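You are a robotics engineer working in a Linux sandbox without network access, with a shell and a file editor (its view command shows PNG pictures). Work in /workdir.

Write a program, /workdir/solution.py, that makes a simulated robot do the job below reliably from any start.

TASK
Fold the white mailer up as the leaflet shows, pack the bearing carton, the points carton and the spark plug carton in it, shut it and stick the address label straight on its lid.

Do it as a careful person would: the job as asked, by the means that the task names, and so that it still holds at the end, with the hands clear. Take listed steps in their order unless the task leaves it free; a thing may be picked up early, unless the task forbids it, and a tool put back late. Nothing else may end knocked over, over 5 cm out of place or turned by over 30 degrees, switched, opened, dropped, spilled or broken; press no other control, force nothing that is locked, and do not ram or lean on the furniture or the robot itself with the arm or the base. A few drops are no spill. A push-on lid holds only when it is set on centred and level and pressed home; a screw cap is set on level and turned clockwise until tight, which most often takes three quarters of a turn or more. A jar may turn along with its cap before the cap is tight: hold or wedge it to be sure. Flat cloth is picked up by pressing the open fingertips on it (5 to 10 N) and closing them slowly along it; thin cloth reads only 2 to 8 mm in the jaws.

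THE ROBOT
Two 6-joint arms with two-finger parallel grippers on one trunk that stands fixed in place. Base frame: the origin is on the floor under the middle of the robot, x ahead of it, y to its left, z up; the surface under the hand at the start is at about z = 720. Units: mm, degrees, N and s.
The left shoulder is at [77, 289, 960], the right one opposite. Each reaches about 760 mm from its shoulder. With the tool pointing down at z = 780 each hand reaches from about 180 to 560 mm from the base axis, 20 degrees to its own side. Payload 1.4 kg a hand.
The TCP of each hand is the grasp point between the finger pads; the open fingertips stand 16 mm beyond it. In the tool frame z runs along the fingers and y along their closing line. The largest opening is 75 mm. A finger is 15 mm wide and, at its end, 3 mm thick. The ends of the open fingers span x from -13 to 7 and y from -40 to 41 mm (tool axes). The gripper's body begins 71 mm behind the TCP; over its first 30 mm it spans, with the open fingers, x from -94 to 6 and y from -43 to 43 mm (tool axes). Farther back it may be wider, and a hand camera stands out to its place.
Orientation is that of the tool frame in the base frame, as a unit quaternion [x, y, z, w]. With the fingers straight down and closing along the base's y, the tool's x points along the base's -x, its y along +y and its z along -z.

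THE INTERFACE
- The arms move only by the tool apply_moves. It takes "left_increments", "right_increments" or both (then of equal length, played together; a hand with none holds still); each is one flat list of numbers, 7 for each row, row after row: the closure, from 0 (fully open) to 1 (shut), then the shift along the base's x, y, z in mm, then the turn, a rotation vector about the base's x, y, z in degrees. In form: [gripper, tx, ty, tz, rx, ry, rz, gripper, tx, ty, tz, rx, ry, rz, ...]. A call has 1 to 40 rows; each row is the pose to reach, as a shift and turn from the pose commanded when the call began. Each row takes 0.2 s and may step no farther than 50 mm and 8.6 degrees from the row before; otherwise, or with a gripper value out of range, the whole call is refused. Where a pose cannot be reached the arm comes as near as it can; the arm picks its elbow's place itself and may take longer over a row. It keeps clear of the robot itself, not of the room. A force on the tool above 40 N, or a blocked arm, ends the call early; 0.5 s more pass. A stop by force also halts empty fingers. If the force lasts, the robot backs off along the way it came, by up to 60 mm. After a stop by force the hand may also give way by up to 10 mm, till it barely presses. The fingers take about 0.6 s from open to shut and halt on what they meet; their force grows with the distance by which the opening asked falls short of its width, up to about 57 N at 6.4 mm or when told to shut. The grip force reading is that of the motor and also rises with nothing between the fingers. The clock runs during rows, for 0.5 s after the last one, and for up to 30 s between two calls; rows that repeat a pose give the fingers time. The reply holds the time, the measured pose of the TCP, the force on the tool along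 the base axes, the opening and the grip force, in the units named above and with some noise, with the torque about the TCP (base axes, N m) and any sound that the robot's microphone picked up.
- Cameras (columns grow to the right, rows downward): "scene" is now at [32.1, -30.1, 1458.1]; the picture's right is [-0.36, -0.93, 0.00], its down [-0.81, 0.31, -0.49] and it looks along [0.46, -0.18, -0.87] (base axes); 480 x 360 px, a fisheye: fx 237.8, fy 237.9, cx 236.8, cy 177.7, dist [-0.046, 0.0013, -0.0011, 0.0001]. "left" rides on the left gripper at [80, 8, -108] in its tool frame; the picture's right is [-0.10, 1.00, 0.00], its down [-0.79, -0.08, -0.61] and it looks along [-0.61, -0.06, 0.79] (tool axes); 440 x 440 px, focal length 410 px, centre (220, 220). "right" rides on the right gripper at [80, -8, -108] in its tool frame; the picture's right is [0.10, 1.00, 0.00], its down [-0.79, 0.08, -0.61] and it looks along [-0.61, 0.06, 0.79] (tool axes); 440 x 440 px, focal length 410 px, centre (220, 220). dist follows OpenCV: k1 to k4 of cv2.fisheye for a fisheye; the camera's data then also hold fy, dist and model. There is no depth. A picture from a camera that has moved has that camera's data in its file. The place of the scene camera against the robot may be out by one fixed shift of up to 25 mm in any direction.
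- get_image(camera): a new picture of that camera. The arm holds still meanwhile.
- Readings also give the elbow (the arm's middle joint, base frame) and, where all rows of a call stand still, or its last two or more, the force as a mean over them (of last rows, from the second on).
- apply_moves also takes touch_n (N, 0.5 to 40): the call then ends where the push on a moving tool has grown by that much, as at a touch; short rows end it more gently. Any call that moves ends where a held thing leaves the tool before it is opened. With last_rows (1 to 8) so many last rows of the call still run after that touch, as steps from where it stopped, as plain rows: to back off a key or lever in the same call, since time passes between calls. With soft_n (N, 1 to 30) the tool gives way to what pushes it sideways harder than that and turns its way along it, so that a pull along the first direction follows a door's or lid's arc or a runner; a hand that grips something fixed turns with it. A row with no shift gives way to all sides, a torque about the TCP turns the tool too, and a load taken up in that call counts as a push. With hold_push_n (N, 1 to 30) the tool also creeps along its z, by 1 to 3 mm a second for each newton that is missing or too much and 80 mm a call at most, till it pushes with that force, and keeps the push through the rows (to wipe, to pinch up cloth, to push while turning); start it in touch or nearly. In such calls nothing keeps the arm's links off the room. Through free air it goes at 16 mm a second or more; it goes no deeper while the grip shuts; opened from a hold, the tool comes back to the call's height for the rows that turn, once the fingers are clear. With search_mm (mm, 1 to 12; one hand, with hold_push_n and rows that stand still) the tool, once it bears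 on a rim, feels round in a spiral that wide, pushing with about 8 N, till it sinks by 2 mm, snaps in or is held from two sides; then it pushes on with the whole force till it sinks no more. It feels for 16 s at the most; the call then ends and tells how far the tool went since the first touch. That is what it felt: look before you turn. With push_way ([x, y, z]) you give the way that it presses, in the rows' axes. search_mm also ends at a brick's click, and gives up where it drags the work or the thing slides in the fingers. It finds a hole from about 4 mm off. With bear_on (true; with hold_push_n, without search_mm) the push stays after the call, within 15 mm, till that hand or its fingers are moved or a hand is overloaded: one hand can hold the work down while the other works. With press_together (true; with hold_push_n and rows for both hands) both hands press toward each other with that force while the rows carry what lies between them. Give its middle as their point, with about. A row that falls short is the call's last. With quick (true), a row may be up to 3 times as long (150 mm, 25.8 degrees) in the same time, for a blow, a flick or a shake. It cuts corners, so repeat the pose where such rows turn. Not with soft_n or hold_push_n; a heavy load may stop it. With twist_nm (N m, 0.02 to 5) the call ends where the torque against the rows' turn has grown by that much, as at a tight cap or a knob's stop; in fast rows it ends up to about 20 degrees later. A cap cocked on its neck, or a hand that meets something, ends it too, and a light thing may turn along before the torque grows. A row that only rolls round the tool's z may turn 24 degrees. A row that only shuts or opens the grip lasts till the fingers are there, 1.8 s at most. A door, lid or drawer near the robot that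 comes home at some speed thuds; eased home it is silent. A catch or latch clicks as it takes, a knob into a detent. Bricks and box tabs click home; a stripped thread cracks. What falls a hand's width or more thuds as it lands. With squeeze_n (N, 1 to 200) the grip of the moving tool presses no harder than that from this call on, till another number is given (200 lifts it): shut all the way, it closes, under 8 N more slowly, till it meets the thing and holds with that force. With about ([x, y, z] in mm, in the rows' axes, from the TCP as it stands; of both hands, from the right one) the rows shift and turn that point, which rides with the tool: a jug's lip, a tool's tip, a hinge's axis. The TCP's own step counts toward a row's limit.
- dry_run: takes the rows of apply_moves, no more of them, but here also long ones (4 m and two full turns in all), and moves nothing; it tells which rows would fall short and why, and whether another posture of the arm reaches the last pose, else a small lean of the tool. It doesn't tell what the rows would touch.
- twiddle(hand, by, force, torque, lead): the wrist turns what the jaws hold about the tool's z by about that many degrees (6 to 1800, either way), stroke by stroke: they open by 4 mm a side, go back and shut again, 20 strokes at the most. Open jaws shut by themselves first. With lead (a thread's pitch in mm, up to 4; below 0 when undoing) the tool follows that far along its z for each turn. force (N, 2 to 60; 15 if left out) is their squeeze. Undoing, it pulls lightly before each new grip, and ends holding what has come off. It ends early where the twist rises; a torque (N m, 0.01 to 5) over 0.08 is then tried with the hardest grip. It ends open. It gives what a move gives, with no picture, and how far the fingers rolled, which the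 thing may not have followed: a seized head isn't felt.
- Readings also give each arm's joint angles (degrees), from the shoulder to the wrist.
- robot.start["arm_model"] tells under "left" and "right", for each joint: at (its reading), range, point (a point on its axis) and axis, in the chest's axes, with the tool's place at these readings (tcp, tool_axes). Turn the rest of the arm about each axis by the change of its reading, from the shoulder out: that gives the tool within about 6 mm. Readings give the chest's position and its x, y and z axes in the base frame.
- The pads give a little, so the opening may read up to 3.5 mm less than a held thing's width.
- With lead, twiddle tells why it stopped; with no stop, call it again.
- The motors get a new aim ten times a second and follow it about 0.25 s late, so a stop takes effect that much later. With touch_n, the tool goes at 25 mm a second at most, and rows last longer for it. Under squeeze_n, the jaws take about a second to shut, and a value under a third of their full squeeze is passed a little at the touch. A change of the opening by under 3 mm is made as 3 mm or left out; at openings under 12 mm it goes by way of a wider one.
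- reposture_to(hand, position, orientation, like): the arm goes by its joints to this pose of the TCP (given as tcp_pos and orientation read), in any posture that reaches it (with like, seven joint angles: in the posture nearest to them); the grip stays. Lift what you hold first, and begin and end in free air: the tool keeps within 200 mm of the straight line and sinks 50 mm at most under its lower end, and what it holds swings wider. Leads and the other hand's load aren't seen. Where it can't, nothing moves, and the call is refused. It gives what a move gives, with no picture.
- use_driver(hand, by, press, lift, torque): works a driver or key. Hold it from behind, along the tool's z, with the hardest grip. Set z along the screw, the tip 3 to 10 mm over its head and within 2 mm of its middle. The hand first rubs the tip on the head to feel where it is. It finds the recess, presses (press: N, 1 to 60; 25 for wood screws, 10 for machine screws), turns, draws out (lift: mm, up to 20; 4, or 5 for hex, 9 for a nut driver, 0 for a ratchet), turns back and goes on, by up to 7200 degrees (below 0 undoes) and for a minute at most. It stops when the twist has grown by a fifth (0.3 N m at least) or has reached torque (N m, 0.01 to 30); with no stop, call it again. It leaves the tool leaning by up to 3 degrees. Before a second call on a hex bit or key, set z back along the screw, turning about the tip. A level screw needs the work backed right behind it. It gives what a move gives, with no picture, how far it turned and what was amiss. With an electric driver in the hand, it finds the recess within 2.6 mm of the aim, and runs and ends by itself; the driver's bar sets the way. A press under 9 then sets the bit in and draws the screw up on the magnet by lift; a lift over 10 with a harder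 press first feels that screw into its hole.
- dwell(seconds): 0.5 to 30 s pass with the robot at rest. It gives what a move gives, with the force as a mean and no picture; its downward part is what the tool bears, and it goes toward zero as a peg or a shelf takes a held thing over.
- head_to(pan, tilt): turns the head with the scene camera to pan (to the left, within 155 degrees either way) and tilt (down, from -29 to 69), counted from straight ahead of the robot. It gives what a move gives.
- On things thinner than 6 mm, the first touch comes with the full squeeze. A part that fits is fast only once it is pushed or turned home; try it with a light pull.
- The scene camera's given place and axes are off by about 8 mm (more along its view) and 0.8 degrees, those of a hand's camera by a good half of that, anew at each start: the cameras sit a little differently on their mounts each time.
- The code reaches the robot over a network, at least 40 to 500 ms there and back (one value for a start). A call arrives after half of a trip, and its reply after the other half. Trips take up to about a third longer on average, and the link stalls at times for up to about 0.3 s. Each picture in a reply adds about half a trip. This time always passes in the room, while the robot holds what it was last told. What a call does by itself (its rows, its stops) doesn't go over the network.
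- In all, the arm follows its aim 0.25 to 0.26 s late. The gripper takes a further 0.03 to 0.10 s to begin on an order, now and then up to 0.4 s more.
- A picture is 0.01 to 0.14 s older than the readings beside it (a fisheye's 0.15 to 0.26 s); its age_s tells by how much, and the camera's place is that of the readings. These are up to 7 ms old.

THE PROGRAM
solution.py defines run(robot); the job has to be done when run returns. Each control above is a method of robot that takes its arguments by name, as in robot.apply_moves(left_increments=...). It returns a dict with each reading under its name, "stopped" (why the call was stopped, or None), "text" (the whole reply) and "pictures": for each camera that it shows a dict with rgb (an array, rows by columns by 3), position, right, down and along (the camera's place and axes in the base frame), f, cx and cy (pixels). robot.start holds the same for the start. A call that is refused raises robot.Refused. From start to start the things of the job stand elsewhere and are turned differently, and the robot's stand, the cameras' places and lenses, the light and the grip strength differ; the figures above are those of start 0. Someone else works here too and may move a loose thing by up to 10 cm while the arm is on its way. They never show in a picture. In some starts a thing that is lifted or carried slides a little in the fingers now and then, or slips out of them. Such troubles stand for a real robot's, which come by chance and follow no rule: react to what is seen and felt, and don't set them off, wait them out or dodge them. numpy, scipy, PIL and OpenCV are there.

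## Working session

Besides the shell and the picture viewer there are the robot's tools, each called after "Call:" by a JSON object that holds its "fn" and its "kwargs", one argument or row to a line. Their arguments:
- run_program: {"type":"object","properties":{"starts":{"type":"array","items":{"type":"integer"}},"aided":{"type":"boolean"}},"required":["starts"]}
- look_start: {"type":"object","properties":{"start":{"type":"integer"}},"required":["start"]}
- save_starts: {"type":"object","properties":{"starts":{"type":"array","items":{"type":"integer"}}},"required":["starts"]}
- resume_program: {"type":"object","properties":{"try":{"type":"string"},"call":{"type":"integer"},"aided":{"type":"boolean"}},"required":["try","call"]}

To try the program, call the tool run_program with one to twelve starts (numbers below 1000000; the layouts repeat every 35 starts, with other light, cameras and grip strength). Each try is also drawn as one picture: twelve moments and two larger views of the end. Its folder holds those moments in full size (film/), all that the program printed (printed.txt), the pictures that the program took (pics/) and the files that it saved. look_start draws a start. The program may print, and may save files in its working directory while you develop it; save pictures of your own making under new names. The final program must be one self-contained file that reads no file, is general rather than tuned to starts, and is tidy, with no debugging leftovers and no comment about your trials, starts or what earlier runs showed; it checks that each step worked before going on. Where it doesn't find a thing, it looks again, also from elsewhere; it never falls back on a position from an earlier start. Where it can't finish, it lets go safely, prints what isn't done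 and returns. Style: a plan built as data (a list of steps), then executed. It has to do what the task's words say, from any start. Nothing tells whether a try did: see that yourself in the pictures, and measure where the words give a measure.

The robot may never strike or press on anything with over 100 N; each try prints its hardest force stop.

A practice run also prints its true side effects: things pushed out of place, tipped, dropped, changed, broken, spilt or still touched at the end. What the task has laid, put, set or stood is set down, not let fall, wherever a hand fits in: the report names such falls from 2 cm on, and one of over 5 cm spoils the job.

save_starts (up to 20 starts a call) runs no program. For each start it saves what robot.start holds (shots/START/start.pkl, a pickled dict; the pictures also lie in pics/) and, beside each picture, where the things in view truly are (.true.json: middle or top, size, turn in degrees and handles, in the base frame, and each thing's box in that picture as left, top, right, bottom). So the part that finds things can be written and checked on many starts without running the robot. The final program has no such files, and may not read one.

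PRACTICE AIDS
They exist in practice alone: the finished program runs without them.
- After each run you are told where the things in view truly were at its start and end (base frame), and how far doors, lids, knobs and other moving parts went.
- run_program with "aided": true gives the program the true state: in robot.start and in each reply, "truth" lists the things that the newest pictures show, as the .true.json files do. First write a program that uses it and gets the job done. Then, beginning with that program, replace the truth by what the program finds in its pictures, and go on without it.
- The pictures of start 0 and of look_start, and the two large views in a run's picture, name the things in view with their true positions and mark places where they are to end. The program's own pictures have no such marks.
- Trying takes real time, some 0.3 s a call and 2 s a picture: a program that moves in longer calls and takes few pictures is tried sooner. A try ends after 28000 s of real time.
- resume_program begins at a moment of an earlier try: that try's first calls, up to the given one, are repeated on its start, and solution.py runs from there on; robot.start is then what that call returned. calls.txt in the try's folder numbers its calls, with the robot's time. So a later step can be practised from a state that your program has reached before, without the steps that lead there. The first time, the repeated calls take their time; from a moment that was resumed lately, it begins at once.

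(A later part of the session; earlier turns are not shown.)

Call:
{"fn": "run_program", "kwargs": {
  "starts": [1032,1034,1037,1038,1041,1042,1043,1044,1045,1046,1047,1027],
  "aided": false
}}

```text
start 1032: the program ran to its end; ended at 3133 s after 1818 calls; force stops 2, the hardest at 40 N; side effects: none; picture: runs/112_start1032/film.png
truly, at the start (base frame, mm): white mailer middle [461.0, 112.0, 721.0], turned -112.0 degrees; bearing carton middle [676.0, 241.0, 729.0], turned 115.0 degrees; white mailer inside top [465.0, 111.0, 723.0], turned -112.0 degrees; points carton middle [573.0, -191.0, 730.0], turned 141.0 degrees; spark plug carton middle [626.0, 393.0, 732.0], turned 44.0 degrees; white mailer front wall middle [376.0, 146.0, 721.0], turned to 0.0 degrees (shut 90.0, open 0.0); white mailer right inner wall middle [386.0, -74.0, 721.0], turned to 0.0 degrees (shut 90.0, open 0.0); white mailer right wall top middle [398.0, -44.0, 721.0], turned to 0.0 degrees (shut 90.0, open 0.0); white mailer right front ear middle [329.0, 28.0, 721.0], turned to -0.0 degrees (shut 90.0, open 0.0); white mailer right outer wall middle [411.0, -12.0, 721.0], turned to 0.0 degrees (shut 90.0, open 0.0); white mailer left front ear middle [424.0, 264.0, 721.0], turned to -0.0 degrees (shut 90.0, open 0.0); white mailer left outer wall middle [511.0, 237.0, 721.0], turned to 0.0 degrees (shut 90.0, open 0.0); white mailer right back ear middle [498.0, -40.0, 721.0], turned to 0.0 degrees (shut 90.0, open 0.0); white mailer left wall top middle [523.0, 268.0, 721.0], turned to 0.0 degrees (shut 90.0, open 0.0); white mailer left inner wall middle [536.0, 299.0, 721.0], turned to 0.0 degrees (shut 90.0, open 0.0); white mailer back wall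 middle [546.0, 78.0, 721.0], turned to -0.0 degrees (shut 90.0, open 0.0)
truly, at the end (base frame, mm): address label middle [451.0, -27.0, 782.0], turned -87.0 degrees
truly, parts that move: white mailer front wall turns from 90 (shut) to 0 (open) degrees: 0 at the start, 0 to 152.5 on the way, 89.3 at the end; white mailer right inner wall turns from 90 (shut) to 0 (open) degrees: 0 at the start, 0 to 110.9 on the way, 94.8 at the end; white mailer right wall top turns from 90 (shut) to 0 (open) degrees: 0 at the start, -0.3 to 98.1 on the way, 84.5 at the end; white mailer right front ear turns from 90 (shut) to 0 (open) degrees: -0 at the start, -50 to 164.3 on the way, 89.5 at the end; white mailer right outer wall turns from 90 (shut) to 0 (open) degrees: 0 at the start, -0.1 to 90.7 on the way, 89.6 at the end; white mailer left front ear turns from 90 (shut) to 0 (open) degrees: -0 at the start, -50 to 163.1 on the way, 89.6 at the end; white mailer left outer wall turns from 90 (shut) to 0 (open) degrees: 0 at the start, -0.1 to 90.6 on the way, 89.6 at the end; white mailer right back ear turns from 90 (shut) to 0 (open) degrees: 0 at the start, -25.4 to 167.7 on the way, 89.5 at the end
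Trouble as I tried to roll the left wall over: a move was cut short: stopped in row 3 (left hand): the arm was blocked; the commanded pose is now the measured one.
Trouble as I tried to roll the right wall over: the side wall's tabs don't click.
The mailer is folded, packed, shut and labelled.

start 1034: the program ran to its end; ended at 3515 s after 1629 calls; force stops 0; side effects: none; picture: runs/112_start1034/film.png
truly, at the start (base frame, mm): white mailer middle [478.0, 53.0, 721.0], turned -26.0 degrees; bearing carton middle [397.0, 309.0, 729.0], turned -157.0 degrees; white mailer inside top [480.0, 57.0, 723.0], turned -26.0 degrees; points carton middle [476.0, -175.0, 730.0], turned -136.0 degrees; spark plug carton middle [372.0, 438.0, 732.0], turned -102.0 degrees; address label middle [437.0, -361.0, 795.0], turned -78.0 degrees; white mailer left back ear middle [403.0, 190.0, 721.0], turned to 0.0 degrees (shut 90.0, open 0.0); white mailer left wall top middle [327.0, 126.0, 721.0], turned to 0.0 degrees (shut 90.0, open 0.0); white mailer left inner wall middle [297.0, 140.0, 721.0], turned to 0.0 degrees (shut 90.0, open 0.0); white mailer left outer wall middle [357.0, 111.0, 721.0], turned to -0.0 degrees (shut 90.0, open 0.0); white mailer left front ear middle [324.0, 26.0, 721.0], turned to -0.0 degrees (shut 90.0, open 0.0); white mailer left lid wing middle [454.0, 268.0, 721.0], turned to 0.0 degrees (shut 90.0, open 0.0); white mailer front wall middle [439.0, -30.0, 721.0], turned to 0.0 degrees (shut 90.0, open 0.0); white mailer back wall middle [518.0, 136.0, 721.0], turned to -0.0 degrees (shut 90.0, open 0.0); white mailer lid middle [557.0, 218.0, 721.0], turned to -0.0 degrees (shut 90.0, open 0.0); white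 mailer right front ear middle [554.0, -84.0, 721.0], turned to -0.0 degrees (shut 90.0, open 0.0)
truly, at the end (base frame, mm): address label middle [455.0, -12.0, 782.0], turned -88.0 degrees; label feeder middle [474.0, -353.0, 757.0], turned -78.0 degrees
truly, parts that move: white mailer left back ear turns from 90 (shut) to 0 (open) degrees: 0 at the start, -33.3 to 160.9 on the way, 89.5 at the end; white mailer left wall top turns from 90 (shut) to 0 (open) degrees: 0 at the start, -0.2 to 90.6 on the way, 86.7 at the end; white mailer left inner wall turns from 90 (shut) to 0 (open) degrees: 0 at the start, -0.1 to 124.1 on the way, 92.6 at the end; white mailer left outer wall turns from 90 (shut) to 0 (open) degrees: -0 at the start, -0.1 to 90.6 on the way, 89.6 at the end; white mailer left front ear turns from 90 (shut) to 0 (open) degrees: -0 at the start, -57.3 to 160.7 on the way, 89.5 at the end; white mailer left lid wing turns from 90 (shut) to 0 (open) degrees: 0 at the start, -12.4 to 172 on the way, 103.1 at the end; white mailer front wall turns from 90 (shut) to 0 (open) degrees: 0 at the start, 0 to 154.6 on the way, 89.4 at the end; white mailer back wall turns from 90 (shut) to 0 (open) degrees: -0 at the start, -0.9 to 149.3 on the way, 90.7 at the end
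The mailer is folded, packed, shut and labelled.

start 1037: the program ran to its end; ended at 2721 s after 1595 calls; force stops 0; side effects: none; picture: runs/112_start1037/film.png
truly, at the start (base frame, mm): white mailer middle [511.0, 171.0, 721.0], turned -155.0 degrees; bearing carton middle [509.0, 510.0, 729.0], turned -103.0 degrees; white mailer inside top [512.0, 167.0, 723.0], turned -155.0 degrees; points carton middle [377.0, -37.0, 730.0], turned 72.0 degrees; spark plug carton middle [412.0, 362.0, 732.0], turned -145.0 degrees; address label middle [526.0, -206.0, 795.0], turned -95.0 degrees; white mailer front wall middle [472.0, 254.0, 721.0], turned to 0.0 degrees (shut 90.0, open 0.0); white mailer right front ear middle [357.0, 200.0, 721.0], turned to -0.0 degrees (shut 90.0, open 0.0); white mailer left front ear middle [588.0, 307.0, 721.0], turned to -0.0 degrees (shut 90.0, open 0.0); white mailer right outer wall middle [389.0, 115.0, 721.0], turned to 0.0 degrees (shut 90.0, open 0.0); label feeder middle [564.0, -209.0, 757.0], turned -95.0 degrees; white mailer right wall top middle [358.0, 101.0, 721.0], turned to 0.0 degrees (shut 90.0, open 0.0); white mailer right inner wall middle [328.0, 87.0, 721.0], turned to 0.0 degrees (shut 90.0, open 0.0); white mailer left outer wall middle [632.0, 227.0, 721.0], turned to 0.0 degrees (shut 90.0, open 0.0); white mailer left wall top middle [663.0, 242.0, 721.0], turned to 0.0 degrees (shut 90.0, open 0.0); white mailer back wall middle [549.0, 87.0, 721.0], turned to -0.0 degrees (shut 90.0, open 0.0)
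truly, at the end (base frame, mm): white mailer middle [459.0, 77.0, 721.0], turned -85.0 degrees; points carton middle [434.0, 95.0, 733.0], turned -85.0 degrees; address label middle [526.0, -206.0, 795.0], turned -95.0 degrees; white mailer left wall top middle [450.0, 177.0, 783.0], turned to 86.4 degrees (shut 90.0, open 0.0); white mailer left lid wing middle [450.0, 163.0, 802.0], turned to 103.0 degrees (shut 90.0, open 0.0); white mailer left outer wall middle [450.0, 180.0, 752.0], turned to 89.6 degrees (shut 90.0, open 0.0); white mailer left inner wall middle [451.0, 173.0, 753.0], turned to 92.9 degrees (shut 90.0, open 0.0)
truly, parts that move: white mailer front wall turns from 90 (shut) to 0 (open) degrees: 0 at the start, 0 to 158.1 on the way, 90.8 at the end; white mailer right front ear turns from 90 (shut) to 0 (open) degrees: -0 at the start, -69.1 to 167.3 on the way, 89.5 at the end; white mailer left front ear turns from 90 (shut) to 0 (open) degrees: -0 at the start, -69.1 to 162.2 on the way, 89.5 at the end; white mailer right outer wall turns from 90 (shut) to 0 (open) degrees: 0 at the start, -0.1 to 90.7 on the way, 89.6 at the end; white mailer right wall top turns from 90 (shut) to 0 (open) degrees: 0 at the start, -1 to 97.5 on the way, 85.8 at the end; white mailer right inner wall turns from 90 (shut) to 0 (open) degrees: 0 at the start, 0 to 111 on the way, 93.5 at the end; white mailer left outer wall turns from 90 (shut) to 0 (open) degrees: 0 at the start, 0 to 90.6 on the way, 89.6 at the end; white mailer left wall top turns from 90 (shut) to 0 (open) degrees: 0 at the start, -0.5 to 99 on the way, 86.4 at the end
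Trouble as I tried to lay the mailer ready: the points carton isn't in the fingers.
Trouble as I tried to pack the bearing carton: the bearing carton isn't where it was.
Trouble as I tried to pack the spark plug carton: the spark plug carton isn't in the fingers.
Trouble as I tried to fold the tuck in: a move was cut short: stopped in row 3 (right hand): the arm was blocked; the commanded pose is now the measured one.
Trouble as I tried to shut the lid: it isn't seen to be done.
Trouble as I tried to shut the lid: the lid has sprung back half way, and the tuck isn't in.
Trouble as I tried to shut the lid: the lid has sprung back half way, and the tuck isn't in.
Not done: shut the lid; press the lid home; take the label; lay the label on the lid; press the label down.

start 1038: the program ran to its end; ended at 2722 s after 1493 calls; force stops 2, the hardest at 40 N; side effects: none; picture: runs/112_start1038/film.png
truly, at the start (base frame, mm): white mailer middle [394.0, 14.0, 721.0], turned -75.0 degrees; bearing carton middle [459.0, 245.0, 729.0], turned 159.0 degrees; white mailer inside top [398.0, 15.0, 723.0], turned -75.0 degrees; points carton middle [249.0, -391.0, 730.0], turned 151.0 degrees; spark plug carton middle [448.0, 362.0, 732.0], turned -12.0 degrees; address label middle [352.0, -346.0, 795.0], turned -59.0 degrees; white mailer left wall top middle [349.0, 176.0, 721.0], turned to 0.0 degrees (shut 90.0, open 0.0); white mailer left outer wall middle [358.0, 144.0, 721.0], turned to 0.0 degrees (shut 90.0, open 0.0); white mailer left inner wall middle [341.0, 208.0, 721.0], turned to 0.0 degrees (shut 90.0, open 0.0); white mailer left back ear middle [448.0, 161.0, 721.0], turned to 0.0 degrees (shut 90.0, open 0.0); white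 mailer left front ear middle [273.0, 113.0, 721.0], turned to -0.0 degrees (shut 90.0, open 0.0); white mailer left lid wing middle [540.0, 173.0, 721.0], turned to 0.0 degrees (shut 90.0, open 0.0); white mailer back wall middle [483.0, 39.0, 721.0], turned to -0.0 degrees (shut 90.0, open 0.0); white mailer front wall middle [305.0, -10.0, 721.0], turned to 0.0 degrees (shut 90.0, open 0.0); white mailer right front ear middle [340.0, -133.0, 721.0], turned to -0.0 degrees (shut 90.0, open 0.0); white mailer lid middle [570.0, 63.0, 721.0], turned to -0.0 degrees (shut 90.0, open 0.0)
truly, at the end (base frame, mm): address label middle [442.0, -11.0, 782.0], turned -91.0 degrees; label feeder middle [385.0, -326.0, 757.0], turned -59.0 degrees
truly, parts that move: white mailer left wall top turns from 90 (shut) to 0 (open) degrees: 0 at the start, -0.3 to 97.8 on the way, 82.8 at the end; white mailer left outer wall turns from 90 (shut) to 0 (open) degrees: 0 at the start, 0 to 90.6 on the way, 89.6 at the end; white mailer left inner wall turns from 90 (shut) to 0 (open) degrees: 0 at the start, 0 to 110.6 on the way, 96.5 at the end; white mailer left back ear turns from 90 (shut) to 0 (open) degrees: 0 at the start, -27.5 to 162.7 on the way, 89.5 at the end; white mailer left front ear turns from 90 (shut) to 0 (open) degrees: -0 at the start, -53.6 to 162.1 on the way, 89.6 at the end; white mailer left lid wing turns from 90 (shut) to 0 (open) degrees: 0 at the start, -13.3 to 172 on the way, 103.2 at the end; white mailer back wall turns from 90 (shut) to 0 (open) degrees: -0 at the start, -0.8 to 147.4 on the way, 90.9 at the end; white mailer front wall turns from 90 (shut) to 0 (open) degrees: 0 at the start, 0 to 153.4 on the way, 89.4 at the end
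The mailer is folded, packed, shut and labelled.

start 1041: the program ran to its end; ended at 2906 s after 1730 calls; force stops 0; side effects: none; picture: runs/112_start1041/film.png
truly, at the start (base frame, mm): white mailer middle [377.0, -30.0, 721.0], turned -96.0 degrees; bearing carton middle [580.0, 225.0, 729.0], turned 2.0 degrees; white mailer inside top [381.0, -31.0, 723.0], turned -96.0 degrees; points carton middle [427.0, -455.0, 730.0], turned -11.0 degrees; spark plug carton middle [397.0, 281.0, 732.0], turned -27.0 degrees; address label middle [411.0, -348.0, 795.0], turned -74.0 degrees; white mailer right inner wall middle [354.0, -230.0, 721.0], turned to 0.0 degrees (shut 90.0, open 0.0); white mailer left front ear middle [301.0, 106.0, 721.0], turned to -0.0 degrees (shut 90.0, open 0.0); white mailer right wall top middle [358.0, -197.0, 721.0], turned to 0.0 degrees (shut 90.0, open 0.0); label feeder middle [448.0, -337.0, 757.0], turned -74.0 degrees; white mailer right outer wall middle [362.0, -164.0, 721.0], turned to 0.0 degrees (shut 90.0, open 0.0); white mailer left outer wall middle [392.0, 103.0, 721.0], turned to 0.0 degrees (shut 90.0, open 0.0); white mailer left wall top middle [396.0, 136.0, 721.0], turned to 0.0 degrees (shut 90.0, open 0.0); white mailer left inner wall middle [399.0, 169.0, 721.0], turned to 0.0 degrees (shut 90.0, open 0.0); white mailer right back ear middle [453.0, -167.0, 721.0], turned to 0.0 degrees (shut 90.0, open 0.0); white mailer right front ear middle [272.0, -147.0, 721.0], turned to -0.0 degrees (shut 90.0, open 0.0)
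truly, at the end (base frame, mm): address label middle [480.0, -9.0, 782.0], turned -82.0 degrees; label feeder middle [448.0, -337.0, 757.0], turned -74.0 degrees
truly, parts that move: white mailer right inner wall turns from 90 (shut) to 0 (open) degrees: 0 at the start, 0 to 110.9 on the way, 97.4 at the end; white mailer left front ear turns from 90 (shut) to 0 (open) degrees: -0 at the start, -70.9 to 161.9 on the way, 89.5 at the end; white mailer right wall top turns from 90 (shut) to 0 (open) degrees: 0 at the start, -0.4 to 98.4 on the way, 81.9 at the end; white mailer right outer wall turns from 90 (shut) to 0 (open) degrees: 0 at the start, -0.1 to 90.7 on the way, 89.6 at the end; white mailer left outer wall turns from 90 (shut) to 0 (open) degrees: 0 at the start, -0.1 to 90.6 on the way, 89.6 at the end; white mailer left wall top turns from 90 (shut) to 0 (open) degrees: 0 at the start, -0.3 to 87.2 on the way, 83.5 at the end; white mailer left inner wall turns from 90 (shut) to 0 (open) degrees: 0 at the start, 0 to 111.2 on the way, 95.8 at the end; white mailer right back ear turns from 90 (shut) to 0 (open) degrees: 0 at the start, -40.5 to 166.6 on the way, 89.6 at the end
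The mailer is folded, packed, shut and labelled.

start 1042: the program ran to its end; ended at 3113 s after 1639 calls; force stops 0; side effects: none; picture: runs/112_start1042/film.png
truly, at the start (base frame, mm): white mailer middle [459.0, 107.0, 721.0], turned -164.0 degrees; bearing carton middle [529.0, 338.0, 729.0], turned -27.0 degrees; white mailer inside top [460.0, 104.0, 723.0], turned -164.0 degrees; points carton middle [340.0, -329.0, 730.0], turned -49.0 degrees; spark plug carton middle [720.0, 284.0, 732.0], turned 49.0 degrees; address label middle [447.0, -333.0, 795.0], turned -115.0 degrees; white mailer right back ear middle [361.0, -15.0, 721.0], turned to 0.0 degrees (shut 90.0, open 0.0); white mailer right lid wing middle [399.0, -101.0, 721.0], turned to 0.0 degrees (shut 90.0, open 0.0); white mailer right inner wall middle [265.0, 53.0, 721.0], turned to -0.0 degrees (shut 90.0, open 0.0); white mailer right wall top middle [297.0, 62.0, 721.0], turned to -0.0 degrees (shut 90.0, open 0.0); white mailer right outer wall middle [330.0, 71.0, 721.0], turned to -0.0 degrees (shut 90.0, open 0.0); white mailer lid middle [509.0, -68.0, 721.0], turned to -0.0 degrees (shut 90.0, open 0.0); white mailer back wall middle [484.0, 19.0, 721.0], turned to -0.0 degrees (shut 90.0, open 0.0); white mailer tuck flap middle [532.0, -152.0, 721.0], turned to -0.0 degrees (shut 90.0, open 0.0); white mailer right front ear middle [312.0, 160.0, 721.0], turned to -0.0 degrees (shut 90.0, open 0.0); label feeder middle [482.0, -349.0, 757.0], turned -115.0 degrees
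truly, at the end (base frame, mm): address label middle [434.0, -12.0, 782.0], turned -86.0 degrees; label feeder middle [482.0, -349.0, 757.0], turned -115.0 degrees
truly, parts that move: white mailer right back ear turns from 90 (shut) to 0 (open) degrees: 0 at the start, -29.9 to 167.3 on the way, 89.5 at the end; white mailer right lid wing turns from 90 (shut) to 0 (open) degrees: 0 at the start, 0 to 172 on the way, 103.1 at the end; white mailer right inner wall turns from 90 (shut) to 0 (open) degrees: -0 at the start, -0 to 125.3 on the way, 100.1 at the end; white mailer right wall top turns from 90 (shut) to 0 (open) degrees: -0 at the start, -0.3 to 81.7 on the way, 79.1 at the end; white mailer right outer wall turns from 90 (shut) to 0 (open) degrees: -0 at the start, -0.1 to 90.7 on the way, 89.6 at the end; white mailer lid turns from 90 (shut) to 0 (open) degrees: -0 at the start, -16 to 91.5 on the way, 91.4 at the end; white mailer back wall turns from 90 (shut) to 0 (open) degrees: -0 at the start, -0.9 to 148.5 on the way, 90.8 at the end; white mailer tuck flap turns from 90 (shut) to 0 (open) degrees: -0 at the start, -0 to 115.5 on the way, 88.2 at the end
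The mailer is folded, packed, shut and labelled.

start 1043: the program ran to its end; ended at 3108 s after 1840 calls; force stops 1, the hardest at 40 N; side effects: none; picture: runs/112_start1043/film.png
truly, at the start (base frame, mm): white mailer middle [513.0, 39.0, 721.0], turned 153.0 degrees; bearing carton middle [593.0, 340.0, 729.0], turned 23.0 degrees; white mailer inside top [511.0, 35.0, 723.0], turned 153.0 degrees; points carton middle [327.0, -318.0, 730.0], turned 18.0 degrees; spark plug carton middle [502.0, 377.0, 732.0], turned 145.0 degrees; address label middle [508.0, -360.0, 795.0], turned -90.0 degrees; white mailer right inner wall middle [334.0, 131.0, 721.0], turned to 0.0 degrees (shut 90.0, open 0.0); white mailer right wall top middle [364.0, 115.0, 721.0], turned to 0.0 degrees (shut 90.0, open 0.0); white mailer right outer wall middle [394.0, 100.0, 721.0], turned to 0.0 degrees (shut 90.0, open 0.0); white mailer right back ear middle [358.0, 16.0, 721.0], turned to 0.0 degrees (shut 90.0, open 0.0); white mailer right front ear middle [441.0, 178.0, 721.0], turned to -0.0 degrees (shut 90.0, open 0.0); white mailer right lid wing middle [327.0, -72.0, 721.0], turned to 0.0 degrees (shut 90.0, open 0.0); white mailer lid middle [430.0, -123.0, 721.0], turned to -0.0 degrees (shut 90.0, open 0.0); white mailer back wall middle [471.0, -43.0, 721.0], turned to -0.0 degrees (shut 90.0, open 0.0); white mailer tuck flap middle [390.0, -201.0, 721.0], turned to -0.0 degrees (shut 90.0, open 0.0); white mailer front wall middle [555.0, 121.0, 721.0], turned to 0.0 degrees (shut 90.0, open 0.0)
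truly, at the end (base frame, mm): address label middle [436.0, -16.0, 782.0], turned -92.0 degrees; label feeder middle [546.0, -360.0, 757.0], turned -90.0 degrees
truly, parts that move: white mailer right inner wall turns from 90 (shut) to 0 (open) degrees: 0 at the start, 0 to 111.2 on the way, 91.7 at the end; white mailer right wall top turns from 90 (shut) to 0 (open) degrees: 0 at the start, -0.3 to 96.9 on the way, 87.6 at the end; white mailer right outer wall turns from 90 (shut) to 0 (open) degrees: 0 at the start, 0 to 90.7 on the way, 89.6 at the end; white mailer right back ear turns from 90 (shut) to 0 (open) degrees: 0 at the start, -33.2 to 165.6 on the way, 89.5 at the end; white mailer right front ear turns from 90 (shut) to 0 (open) degrees: -0 at the start, -70.9 to 167.6 on the way, 89.6 at the end; white mailer right lid wing turns from 90 (shut) to 0 (open) degrees: 0 at the start, 0 to 172 on the way, 103.1 at the end; white mailer lid turns from 90 (shut) to 0 (open) degrees: -0 at the start, -16.4 to 91.5 on the way, 91.5 at the end; white mailer back wall turns from 90 (shut) to 0 (open) degrees: -0 at the start, -0.8 to 149.2 on the way, 90.8 at the end
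Trouble as I tried to roll the left wall over: the side wall's tabs don't click.
The mailer is folded, packed, shut and labelled.

start 1044: the program ran to its end; ended at 3035 s after 1647 calls; force stops 0; side effects: none; picture: runs/112_start1044/film.png
truly, at the start (base frame, mm): white mailer middle [427.0, -9.0, 721.0], turned -148.0 degrees; bearing carton middle [474.0, 259.0, 729.0], turned 61.0 degrees; white mailer inside top [429.0, -12.0, 723.0], turned -148.0 degrees; points carton middle [348.0, -418.0, 730.0], turned -6.0 degrees; spark plug carton middle [472.0, 389.0, 732.0], turned -166.0 degrees; address label middle [462.0, -402.0, 795.0], turned -63.0 degrees; white mailer right back ear middle [368.0, -153.0, 721.0], turned to 0.0 degrees (shut 90.0, open 0.0); white mailer right lid wing middle [428.0, -225.0, 721.0], turned to 0.0 degrees (shut 90.0, open 0.0); white mailer right wall top middle [285.0, -98.0, 721.0], turned to 0.0 degrees (shut 90.0, open 0.0); white mailer right outer wall middle [313.0, -80.0, 721.0], turned to 0.0 degrees (shut 90.0, open 0.0); white mailer right inner wall middle [257.0, -116.0, 721.0], turned to 0.0 degrees (shut 90.0, open 0.0); white mailer back wall middle [476.0, -86.0, 721.0], turned to -0.0 degrees (shut 90.0, open 0.0); white mailer front wall middle [378.0, 69.0, 721.0], turned to 0.0 degrees (shut 90.0, open 0.0); white mailer lid middle [524.0, -163.0, 721.0], turned to -0.0 degrees (shut 90.0, open 0.0); white mailer right front ear middle [270.0, 0.0, 721.0], turned to -0.0 degrees (shut 90.0, open 0.0); label feeder middle [496.0, -385.0, 757.0], turned -63.0 degrees
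truly, at the end (base frame, mm): address label middle [445.0, -19.0, 782.0], turned -86.0 degrees; label feeder middle [496.0, -385.0, 757.0], turned -63.0 degrees
truly, parts that move: white mailer right back ear turns from 90 (shut) to 0 (open) degrees: 0 at the start, -38 to 163.2 on the way, 89.6 at the end; white mailer right lid wing turns from 90 (shut) to 0 (open) degrees: 0 at the start, -0.1 to 172 on the way, 103.2 at the end; white mailer right wall top turns from 90 (shut) to 0 (open) degrees: 0 at the start, -0.3 to 80.2 on the way, 77.5 at the end; white mailer right outer wall turns from 90 (shut) to 0 (open) degrees: 0 at the start, -0.1 to 90.7 on the way, 89.7 at the end; white mailer right inner wall turns from 90 (shut) to 0 (open) degrees: 0 at the start, 0 to 130.2 on the way, 101.7 at the end; white mailer back wall turns from 90 (shut) to 0 (open) degrees: -0 at the start, -1 to 150.3 on the way, 90.7 at the end; white mailer front wall turns from 90 (shut) to 0 (open) degrees: 0 at the start, 0 to 159 on the way, 89.4 at the end; white mailer lid turns from 90 (shut) to 0 (open) degrees: -0 at the start, -14.5 to 91.5 on the way, 91.5 at the end
Trouble as I tried to pack the points carton: the points carton isn't in the fingers.
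The mailer is folded, packed, shut and labelled.

start 1045: the program ran to its end; ended at 2740 s after 1619 calls; force stops 1, the hardest at 40 N; side effects: none; picture: runs/112_start1045/film.png
truly, at the start (base frame, mm): white mailer middle [392.0, -21.0, 721.0], turned -117.0 degrees; bearing carton middle [399.0, 387.0, 729.0], turned 108.0 degrees; white mailer inside top [395.0, -23.0, 723.0], turned -117.0 degrees; points carton middle [357.0, -433.0, 730.0], turned -108.0 degrees; spark plug carton middle [271.0, 161.0, 732.0], turned -115.0 degrees; address label middle [513.0, -354.0, 795.0], turned -115.0 degrees; white mailer right wall top middle [317.0, -171.0, 721.0], turned to 0.0 degrees (shut 90.0, open 0.0); white mailer right inner wall middle [302.0, -201.0, 721.0], turned to 0.0 degrees (shut 90.0, open 0.0); white mailer right outer wall middle [332.0, -141.0, 721.0], turned to 0.0 degrees (shut 90.0, open 0.0); white mailer right back ear middle [416.0, -175.0, 721.0], turned to 0.0 degrees (shut 90.0, open 0.0); white mailer right front ear middle [254.0, -94.0, 721.0], turned to -0.0 degrees (shut 90.0, open 0.0); white mailer right lid wing middle [505.0, -205.0, 721.0], turned to 0.0 degrees (shut 90.0, open 0.0); white mailer front wall middle [310.0, 20.0, 721.0], turned to 0.0 degrees (shut 90.0, open 0.0); white mailer back wall middle [474.0, -62.0, 721.0], turned to -0.0 degrees (shut 90.0, open 0.0); white mailer left front ear middle [367.0, 134.0, 721.0], turned to -0.0 degrees (shut 90.0, open 0.0); white mailer lid middle [555.0, -102.0, 721.0], turned to -0.0 degrees (shut 90.0, open 0.0)
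truly, at the end (base frame, mm): address label middle [439.0, -1.0, 782.0], turned -88.0 degrees; label feeder middle [548.0, -370.0, 757.0], turned -115.0 degrees
truly, parts that move: white mailer right wall top turns from 90 (shut) to 0 (open) degrees: 0 at the start, -0.1 to 98.8 on the way, 84.5 at the end; white mailer right inner wall turns from 90 (shut) to 0 (open) degrees: 0 at the start, 0 to 111 on the way, 94.8 at the end; white mailer right outer wall turns from 90 (shut) to 0 (open) degrees: 0 at the start, -0.4 to 90.7 on the way, 89.6 at the end; white mailer right back ear turns from 90 (shut) to 0 (open) degrees: 0 at the start, -30.3 to 167.4 on the way, 89.5 at the end; white mailer right front ear turns from 90 (shut) to 0 (open) degrees: -0 at the start, -70.2 to 169.3 on the way, 89.5 at the end; white mailer right lid wing turns from 90 (shut) to 0 (open) degrees: 0 at the start, 0 to 172 on the way, 103.1 at the end; white mailer front wall turns from 90 (shut) to 0 (open) degrees: 0 at the start, 0 to 158.4 on the way, 89.3 at the end; white mailer back wall turns from 90 (shut) to 0 (open) degrees: -0 at the start, -1.1 to 148.6 on the way, 91 at the end
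Trouble as I tried to pack the bearing carton: the bearing carton isn't in the fingers.
The mailer is folded, packed, shut and labelled.

start 1046: the program ran to its end; ended at 3330 s after 1686 calls; force stops 0; side effects: none; picture: runs/112_start1046/film.png
truly, at the start (base frame, mm): white mailer middle [380.0, -12.0, 721.0], turned -66.0 degrees; bearing carton middle [583.0, 279.0, 729.0], turned 85.0 degrees; white mailer inside top [383.0, -11.0, 723.0], turned -66.0 degrees; points carton middle [574.0, -242.0, 730.0], turned 54.0 degrees; spark plug carton middle [424.0, 270.0, 732.0], turned -91.0 degrees; address label middle [446.0, -386.0, 795.0], turned -100.0 degrees; white mailer right front ear middle [348.0, -165.0, 721.0], turned to -0.0 degrees (shut 90.0, open 0.0); white mailer right outer wall middle [433.0, -135.0, 721.0], turned to 0.0 degrees (shut 90.0, open 0.0); white mailer right wall top middle [447.0, -166.0, 721.0], turned to 0.0 degrees (shut 90.0, open 0.0); white mailer right inner wall middle [460.0, -197.0, 721.0], turned to 0.0 degrees (shut 90.0, open 0.0); white mailer front wall middle [296.0, -49.0, 721.0], turned to 0.0 degrees (shut 90.0, open 0.0); white mailer left front ear middle [246.0, 68.0, 721.0], turned to -0.0 degrees (shut 90.0, open 0.0); white mailer right back ear middle [514.0, -93.0, 721.0], turned to 0.0 degrees (shut 90.0, open 0.0); white mailer left outer wall middle [326.0, 110.0, 721.0], turned to 0.0 degrees (shut 90.0, open 0.0); white mailer left wall top middle [313.0, 141.0, 721.0], turned to 0.0 degrees (shut 90.0, open 0.0); white mailer left inner wall middle [299.0, 172.0, 721.0], turned to 0.0 degrees (shut 90.0, open 0.0)
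truly, at the end (base frame, mm): address label middle [433.0, -3.0, 782.0], turned -87.0 degrees; label feeder middle [483.0, -392.0, 757.0], turned -100.0 degrees
truly, parts that move: white mailer right front ear turns from 90 (shut) to 0 (open) degrees: -0 at the start, -71.3 to 167.5 on the way, 89.6 at the end; white mailer right outer wall turns from 90 (shut) to 0 (open) degrees: 0 at the start, -0.1 to 90.7 on the way, 89.6 at the end; white mailer right wall top turns from 90 (shut) to 0 (open) degrees: 0 at the start, -0.3 to 98.4 on the way, 91.1 at the end; white mailer right inner wall turns from 90 (shut) to 0 (open) degrees: 0 at the start, 0 to 88.3 on the way, 88.3 at the end; white mailer front wall turns from 90 (shut) to 0 (open) degrees: 0 at the start, 0 to 158.8 on the way, 89.4 at the end; white mailer left front ear turns from 90 (shut) to 0 (open) degrees: -0 at the start, -71.3 to 162.9 on the way, 89.6 at the end; white mailer right back ear turns from 90 (shut) to 0 (open) degrees: 0 at the start, -33.1 to 166.7 on the way, 89.5 at the end; white mailer left outer wall turns from 90 (shut) to 0 (open) degrees: 0 at the start, -0.1 to 90.6 on the way, 89.7 at the end
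Trouble as I tried to lay the mailer ready: the spark plug carton isn't in the fingers.
Trouble as I tried to press the lid home: it isn't seen to be done.
The mailer is folded, packed, shut and labelled.

start 1047: the program ran to its end; ended at 2534 s after 1406 calls; force stops 0; side effects: none; picture: runs/112_start1047/film.png
truly, at the start (base frame, mm): white mailer middle [398.0, 80.0, 721.0], turned -81.0 degrees; bearing carton middle [468.0, 318.0, 729.0], turned 62.0 degrees; white mailer inside top [402.0, 81.0, 723.0], turned -81.0 degrees; points carton middle [440.0, -279.0, 730.0], turned -17.0 degrees; address label middle [620.0, -198.0, 795.0], turned -95.0 degrees; white mailer left outer wall middle [377.0, 213.0, 721.0], turned to 0.0 degrees (shut 90.0, open 0.0); white mailer left front ear middle [289.0, 192.0, 721.0], turned to -0.0 degrees (shut 90.0, open 0.0); white mailer left wall top middle [372.0, 246.0, 721.0], turned to 0.0 degrees (shut 90.0, open 0.0); white mailer left inner wall middle [367.0, 279.0, 721.0], turned to 0.0 degrees (shut 90.0, open 0.0); white mailer left back ear middle [468.0, 220.0, 721.0], turned to 0.0 degrees (shut 90.0, open 0.0); white mailer front wall middle [307.0, 66.0, 721.0], turned to 0.0 degrees (shut 90.0, open 0.0); white mailer back wall middle [489.0, 95.0, 721.0], turned to -0.0 degrees (shut 90.0, open 0.0); white mailer right front ear middle [328.0, -59.0, 721.0], turned to -0.0 degrees (shut 90.0, open 0.0); white mailer left lid wing middle [561.0, 222.0, 721.0], turned to 0.0 degrees (shut 90.0, open 0.0); white mailer right outer wall middle [419.0, -52.0, 721.0], turned to 0.0 degrees (shut 90.0, open 0.0); white mailer right wall top middle [424.0, -85.0, 721.0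], turned to 0.0 degrees (shut 90.0, open 0.0)
truly, at the end (base frame, mm): white mailer middle [440.0, 110.0, 721.0], turned -102.0 degrees; bearing carton middle [471.0, 123.0, 732.0], turned -12.0 degrees; white mailer inside top [444.0, 109.0, 723.0], turned -102.0 degrees; points carton middle [416.0, 135.0, 733.0], turned -99.0 degrees; spark plug carton middle [436.0, 60.0, 735.0], turned 169.0 degrees; address label middle [620.0, -198.0, 795.0], turned -95.0 degrees; white mailer left wall top middle [460.0, 208.0, 783.0], turned to 85.4 degrees (shut 90.0, open 0.0); white mailer left lid wing middle [471.0, 192.0, 827.0], turned to 102.8 degrees (shut 90.0, open 0.0); white mailer left outer wall middle [461.0, 211.0, 752.0], turned to 89.6 degrees (shut 90.0, open 0.0); white mailer left inner wall middle [459.0, 204.0, 753.0], turned to 93.9 degrees (shut 90.0, open 0.0); white mailer tuck flap middle [420.0, 114.0, 887.0], turned to 68.6 degrees (shut 90.0, open 0.0); white mailer front wall middle [380.0, 122.0, 752.0], turned to 89.6 degrees (shut 90.0, open 0.0)
truly, parts that move: white mailer left outer wall turns from 90 (shut) to 0 (open) degrees: 0 at the start, 0 to 90.6 on the way, 89.6 at the end; white mailer left front ear turns from 90 (shut) to 0 (open) degrees: -0 at the start, -48.3 to 163 on the way, 89.5 at the end; white mailer left wall top turns from 90 (shut) to 0 (open) degrees: 0 at the start, -0.2 to 96.7 on the way, 85.4 at the end; white mailer left inner wall turns from 90 (shut) to 0 (open) degrees: 0 at the start, 0 to 110.6 on the way, 93.9 at the end; white mailer left back ear turns from 90 (shut) to 0 (open) degrees: 0 at the start, -27.8 to 158.8 on the way, 89.5 at the end; white mailer front wall turns from 90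 (shut) to 0 (open) degrees: 0 at the start, 0 to 152 on the way, 89.6 at the end; white mailer back wall turns from 90 (shut) to 0 (open) degrees: -0 at the start, -0.9 to 147.8 on the way, 91.1 at the end; white mailer right front ear turns from 90 (shut) to 0 (open) degrees: -0 at the start, -48.3 to 168.3 on the way, 89.6 at the end
Trouble as I tried to press the lid home: the mailer has been moved.
Trouble as I tried to press the lid home: the mailer has been moved.
Trouble as I tried to press the lid home: the mailer has been moved.
Not done: press the lid home; take the label; lay the label on the lid; press the label down.

start 1027: the program ran to its end; ended at 2896 s after 1699 calls; force stops 1, the hardest at 40 N; side effects: none; picture: runs/112_start1027/film.png
truly, at the start (base frame, mm): white mailer middle [473.0, -91.0, 721.0], turned 2.0 degrees; bearing carton middle [568.0, 318.0, 729.0], turned -37.0 degrees; white mailer inside top [473.0, -87.0, 723.0], turned 2.0 degrees; points carton middle [318.0, -317.0, 730.0], turned -130.0 degrees; spark plug carton middle [324.0, 230.0, 732.0], turned 87.0 degrees; address label middle [517.0, -296.0, 795.0], turned -76.0 degrees; white mailer left lid wing middle [351.0, 87.0, 721.0], turned to 0.0 degrees (shut 90.0, open 0.0); white mailer left back ear middle [342.0, -6.0, 721.0], turned to 0.0 degrees (shut 90.0, open 0.0); white mailer lid middle [466.0, 91.0, 721.0], turned to -0.0 degrees (shut 90.0, open 0.0); white mailer tuck flap middle [462.0, 178.0, 721.0], turned to -0.0 degrees (shut 90.0, open 0.0); white mailer back wall middle [469.0, 1.0, 721.0], turned to -0.0 degrees (shut 90.0, open 0.0); white mailer left front ear middle [350.0, -187.0, 721.0], turned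 to -0.0 degrees (shut 90.0, open 0.0); white mailer left outer wall middle [339.0, -97.0, 721.0], turned to 0.0 degrees (shut 90.0, open 0.0); white mailer left inner wall middle [272.0, -100.0, 721.0], turned to 0.0 degrees (shut 90.0, open 0.0); white mailer left wall top middle [306.0, -98.0, 721.0], turned to 0.0 degrees (shut 90.0, open 0.0); white mailer right lid wing middle [580.0, 97.0, 721.0], turned to 0.0 degrees (shut 90.0, open 0.0)
truly, at the end (base frame, mm): address label middle [455.0, -16.0, 782.0], turned -89.0 degrees; label feeder middle [554.0, -287.0, 757.0], turned -76.0 degrees
truly, parts that move: white mailer left lid wing turns from 90 (shut) to 0 (open) degrees: 0 at the start, -13.1 to 172 on the way, 103.1 at the end; white mailer left back ear turns from 90 (shut) to 0 (open) degrees: 0 at the start, -27.8 to 162.3 on the way, 89.5 at the end; white mailer lid turns from 90 (shut) to 0 (open) degrees: -0 at the start, -17.7 to 91.5 on the way, 91.3 at the end; white mailer tuck flap turns from 90 (shut) to 0 (open) degrees: -0 at the start, -0 to 115.4 on the way, 88.2 at the end; white mailer back wall turns from 90 (shut) to 0 (open) degrees: -0 at the start, -1.1 to 147.9 on the way, 90.9 at the end; white mailer left front ear turns from 90 (shut) to 0 (open) degrees: -0 at the start, -69 to 163.8 on the way, 89.5 at the end; white mailer left outer wall turns from 90 (shut) to 0 (open) degrees: 0 at the start, 0 to 90.6 on the way, 89.6 at the end; white mailer left inner wall turns from 90 (shut) to 0 (open) degrees: 0 at the start, 0 to 110.4 on the way, 89.9 at the end
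Trouble as I tried to fold the left ears in: the bearing carton isn't in the fingers.
The mailer is folded, packed, shut and labelled.
```

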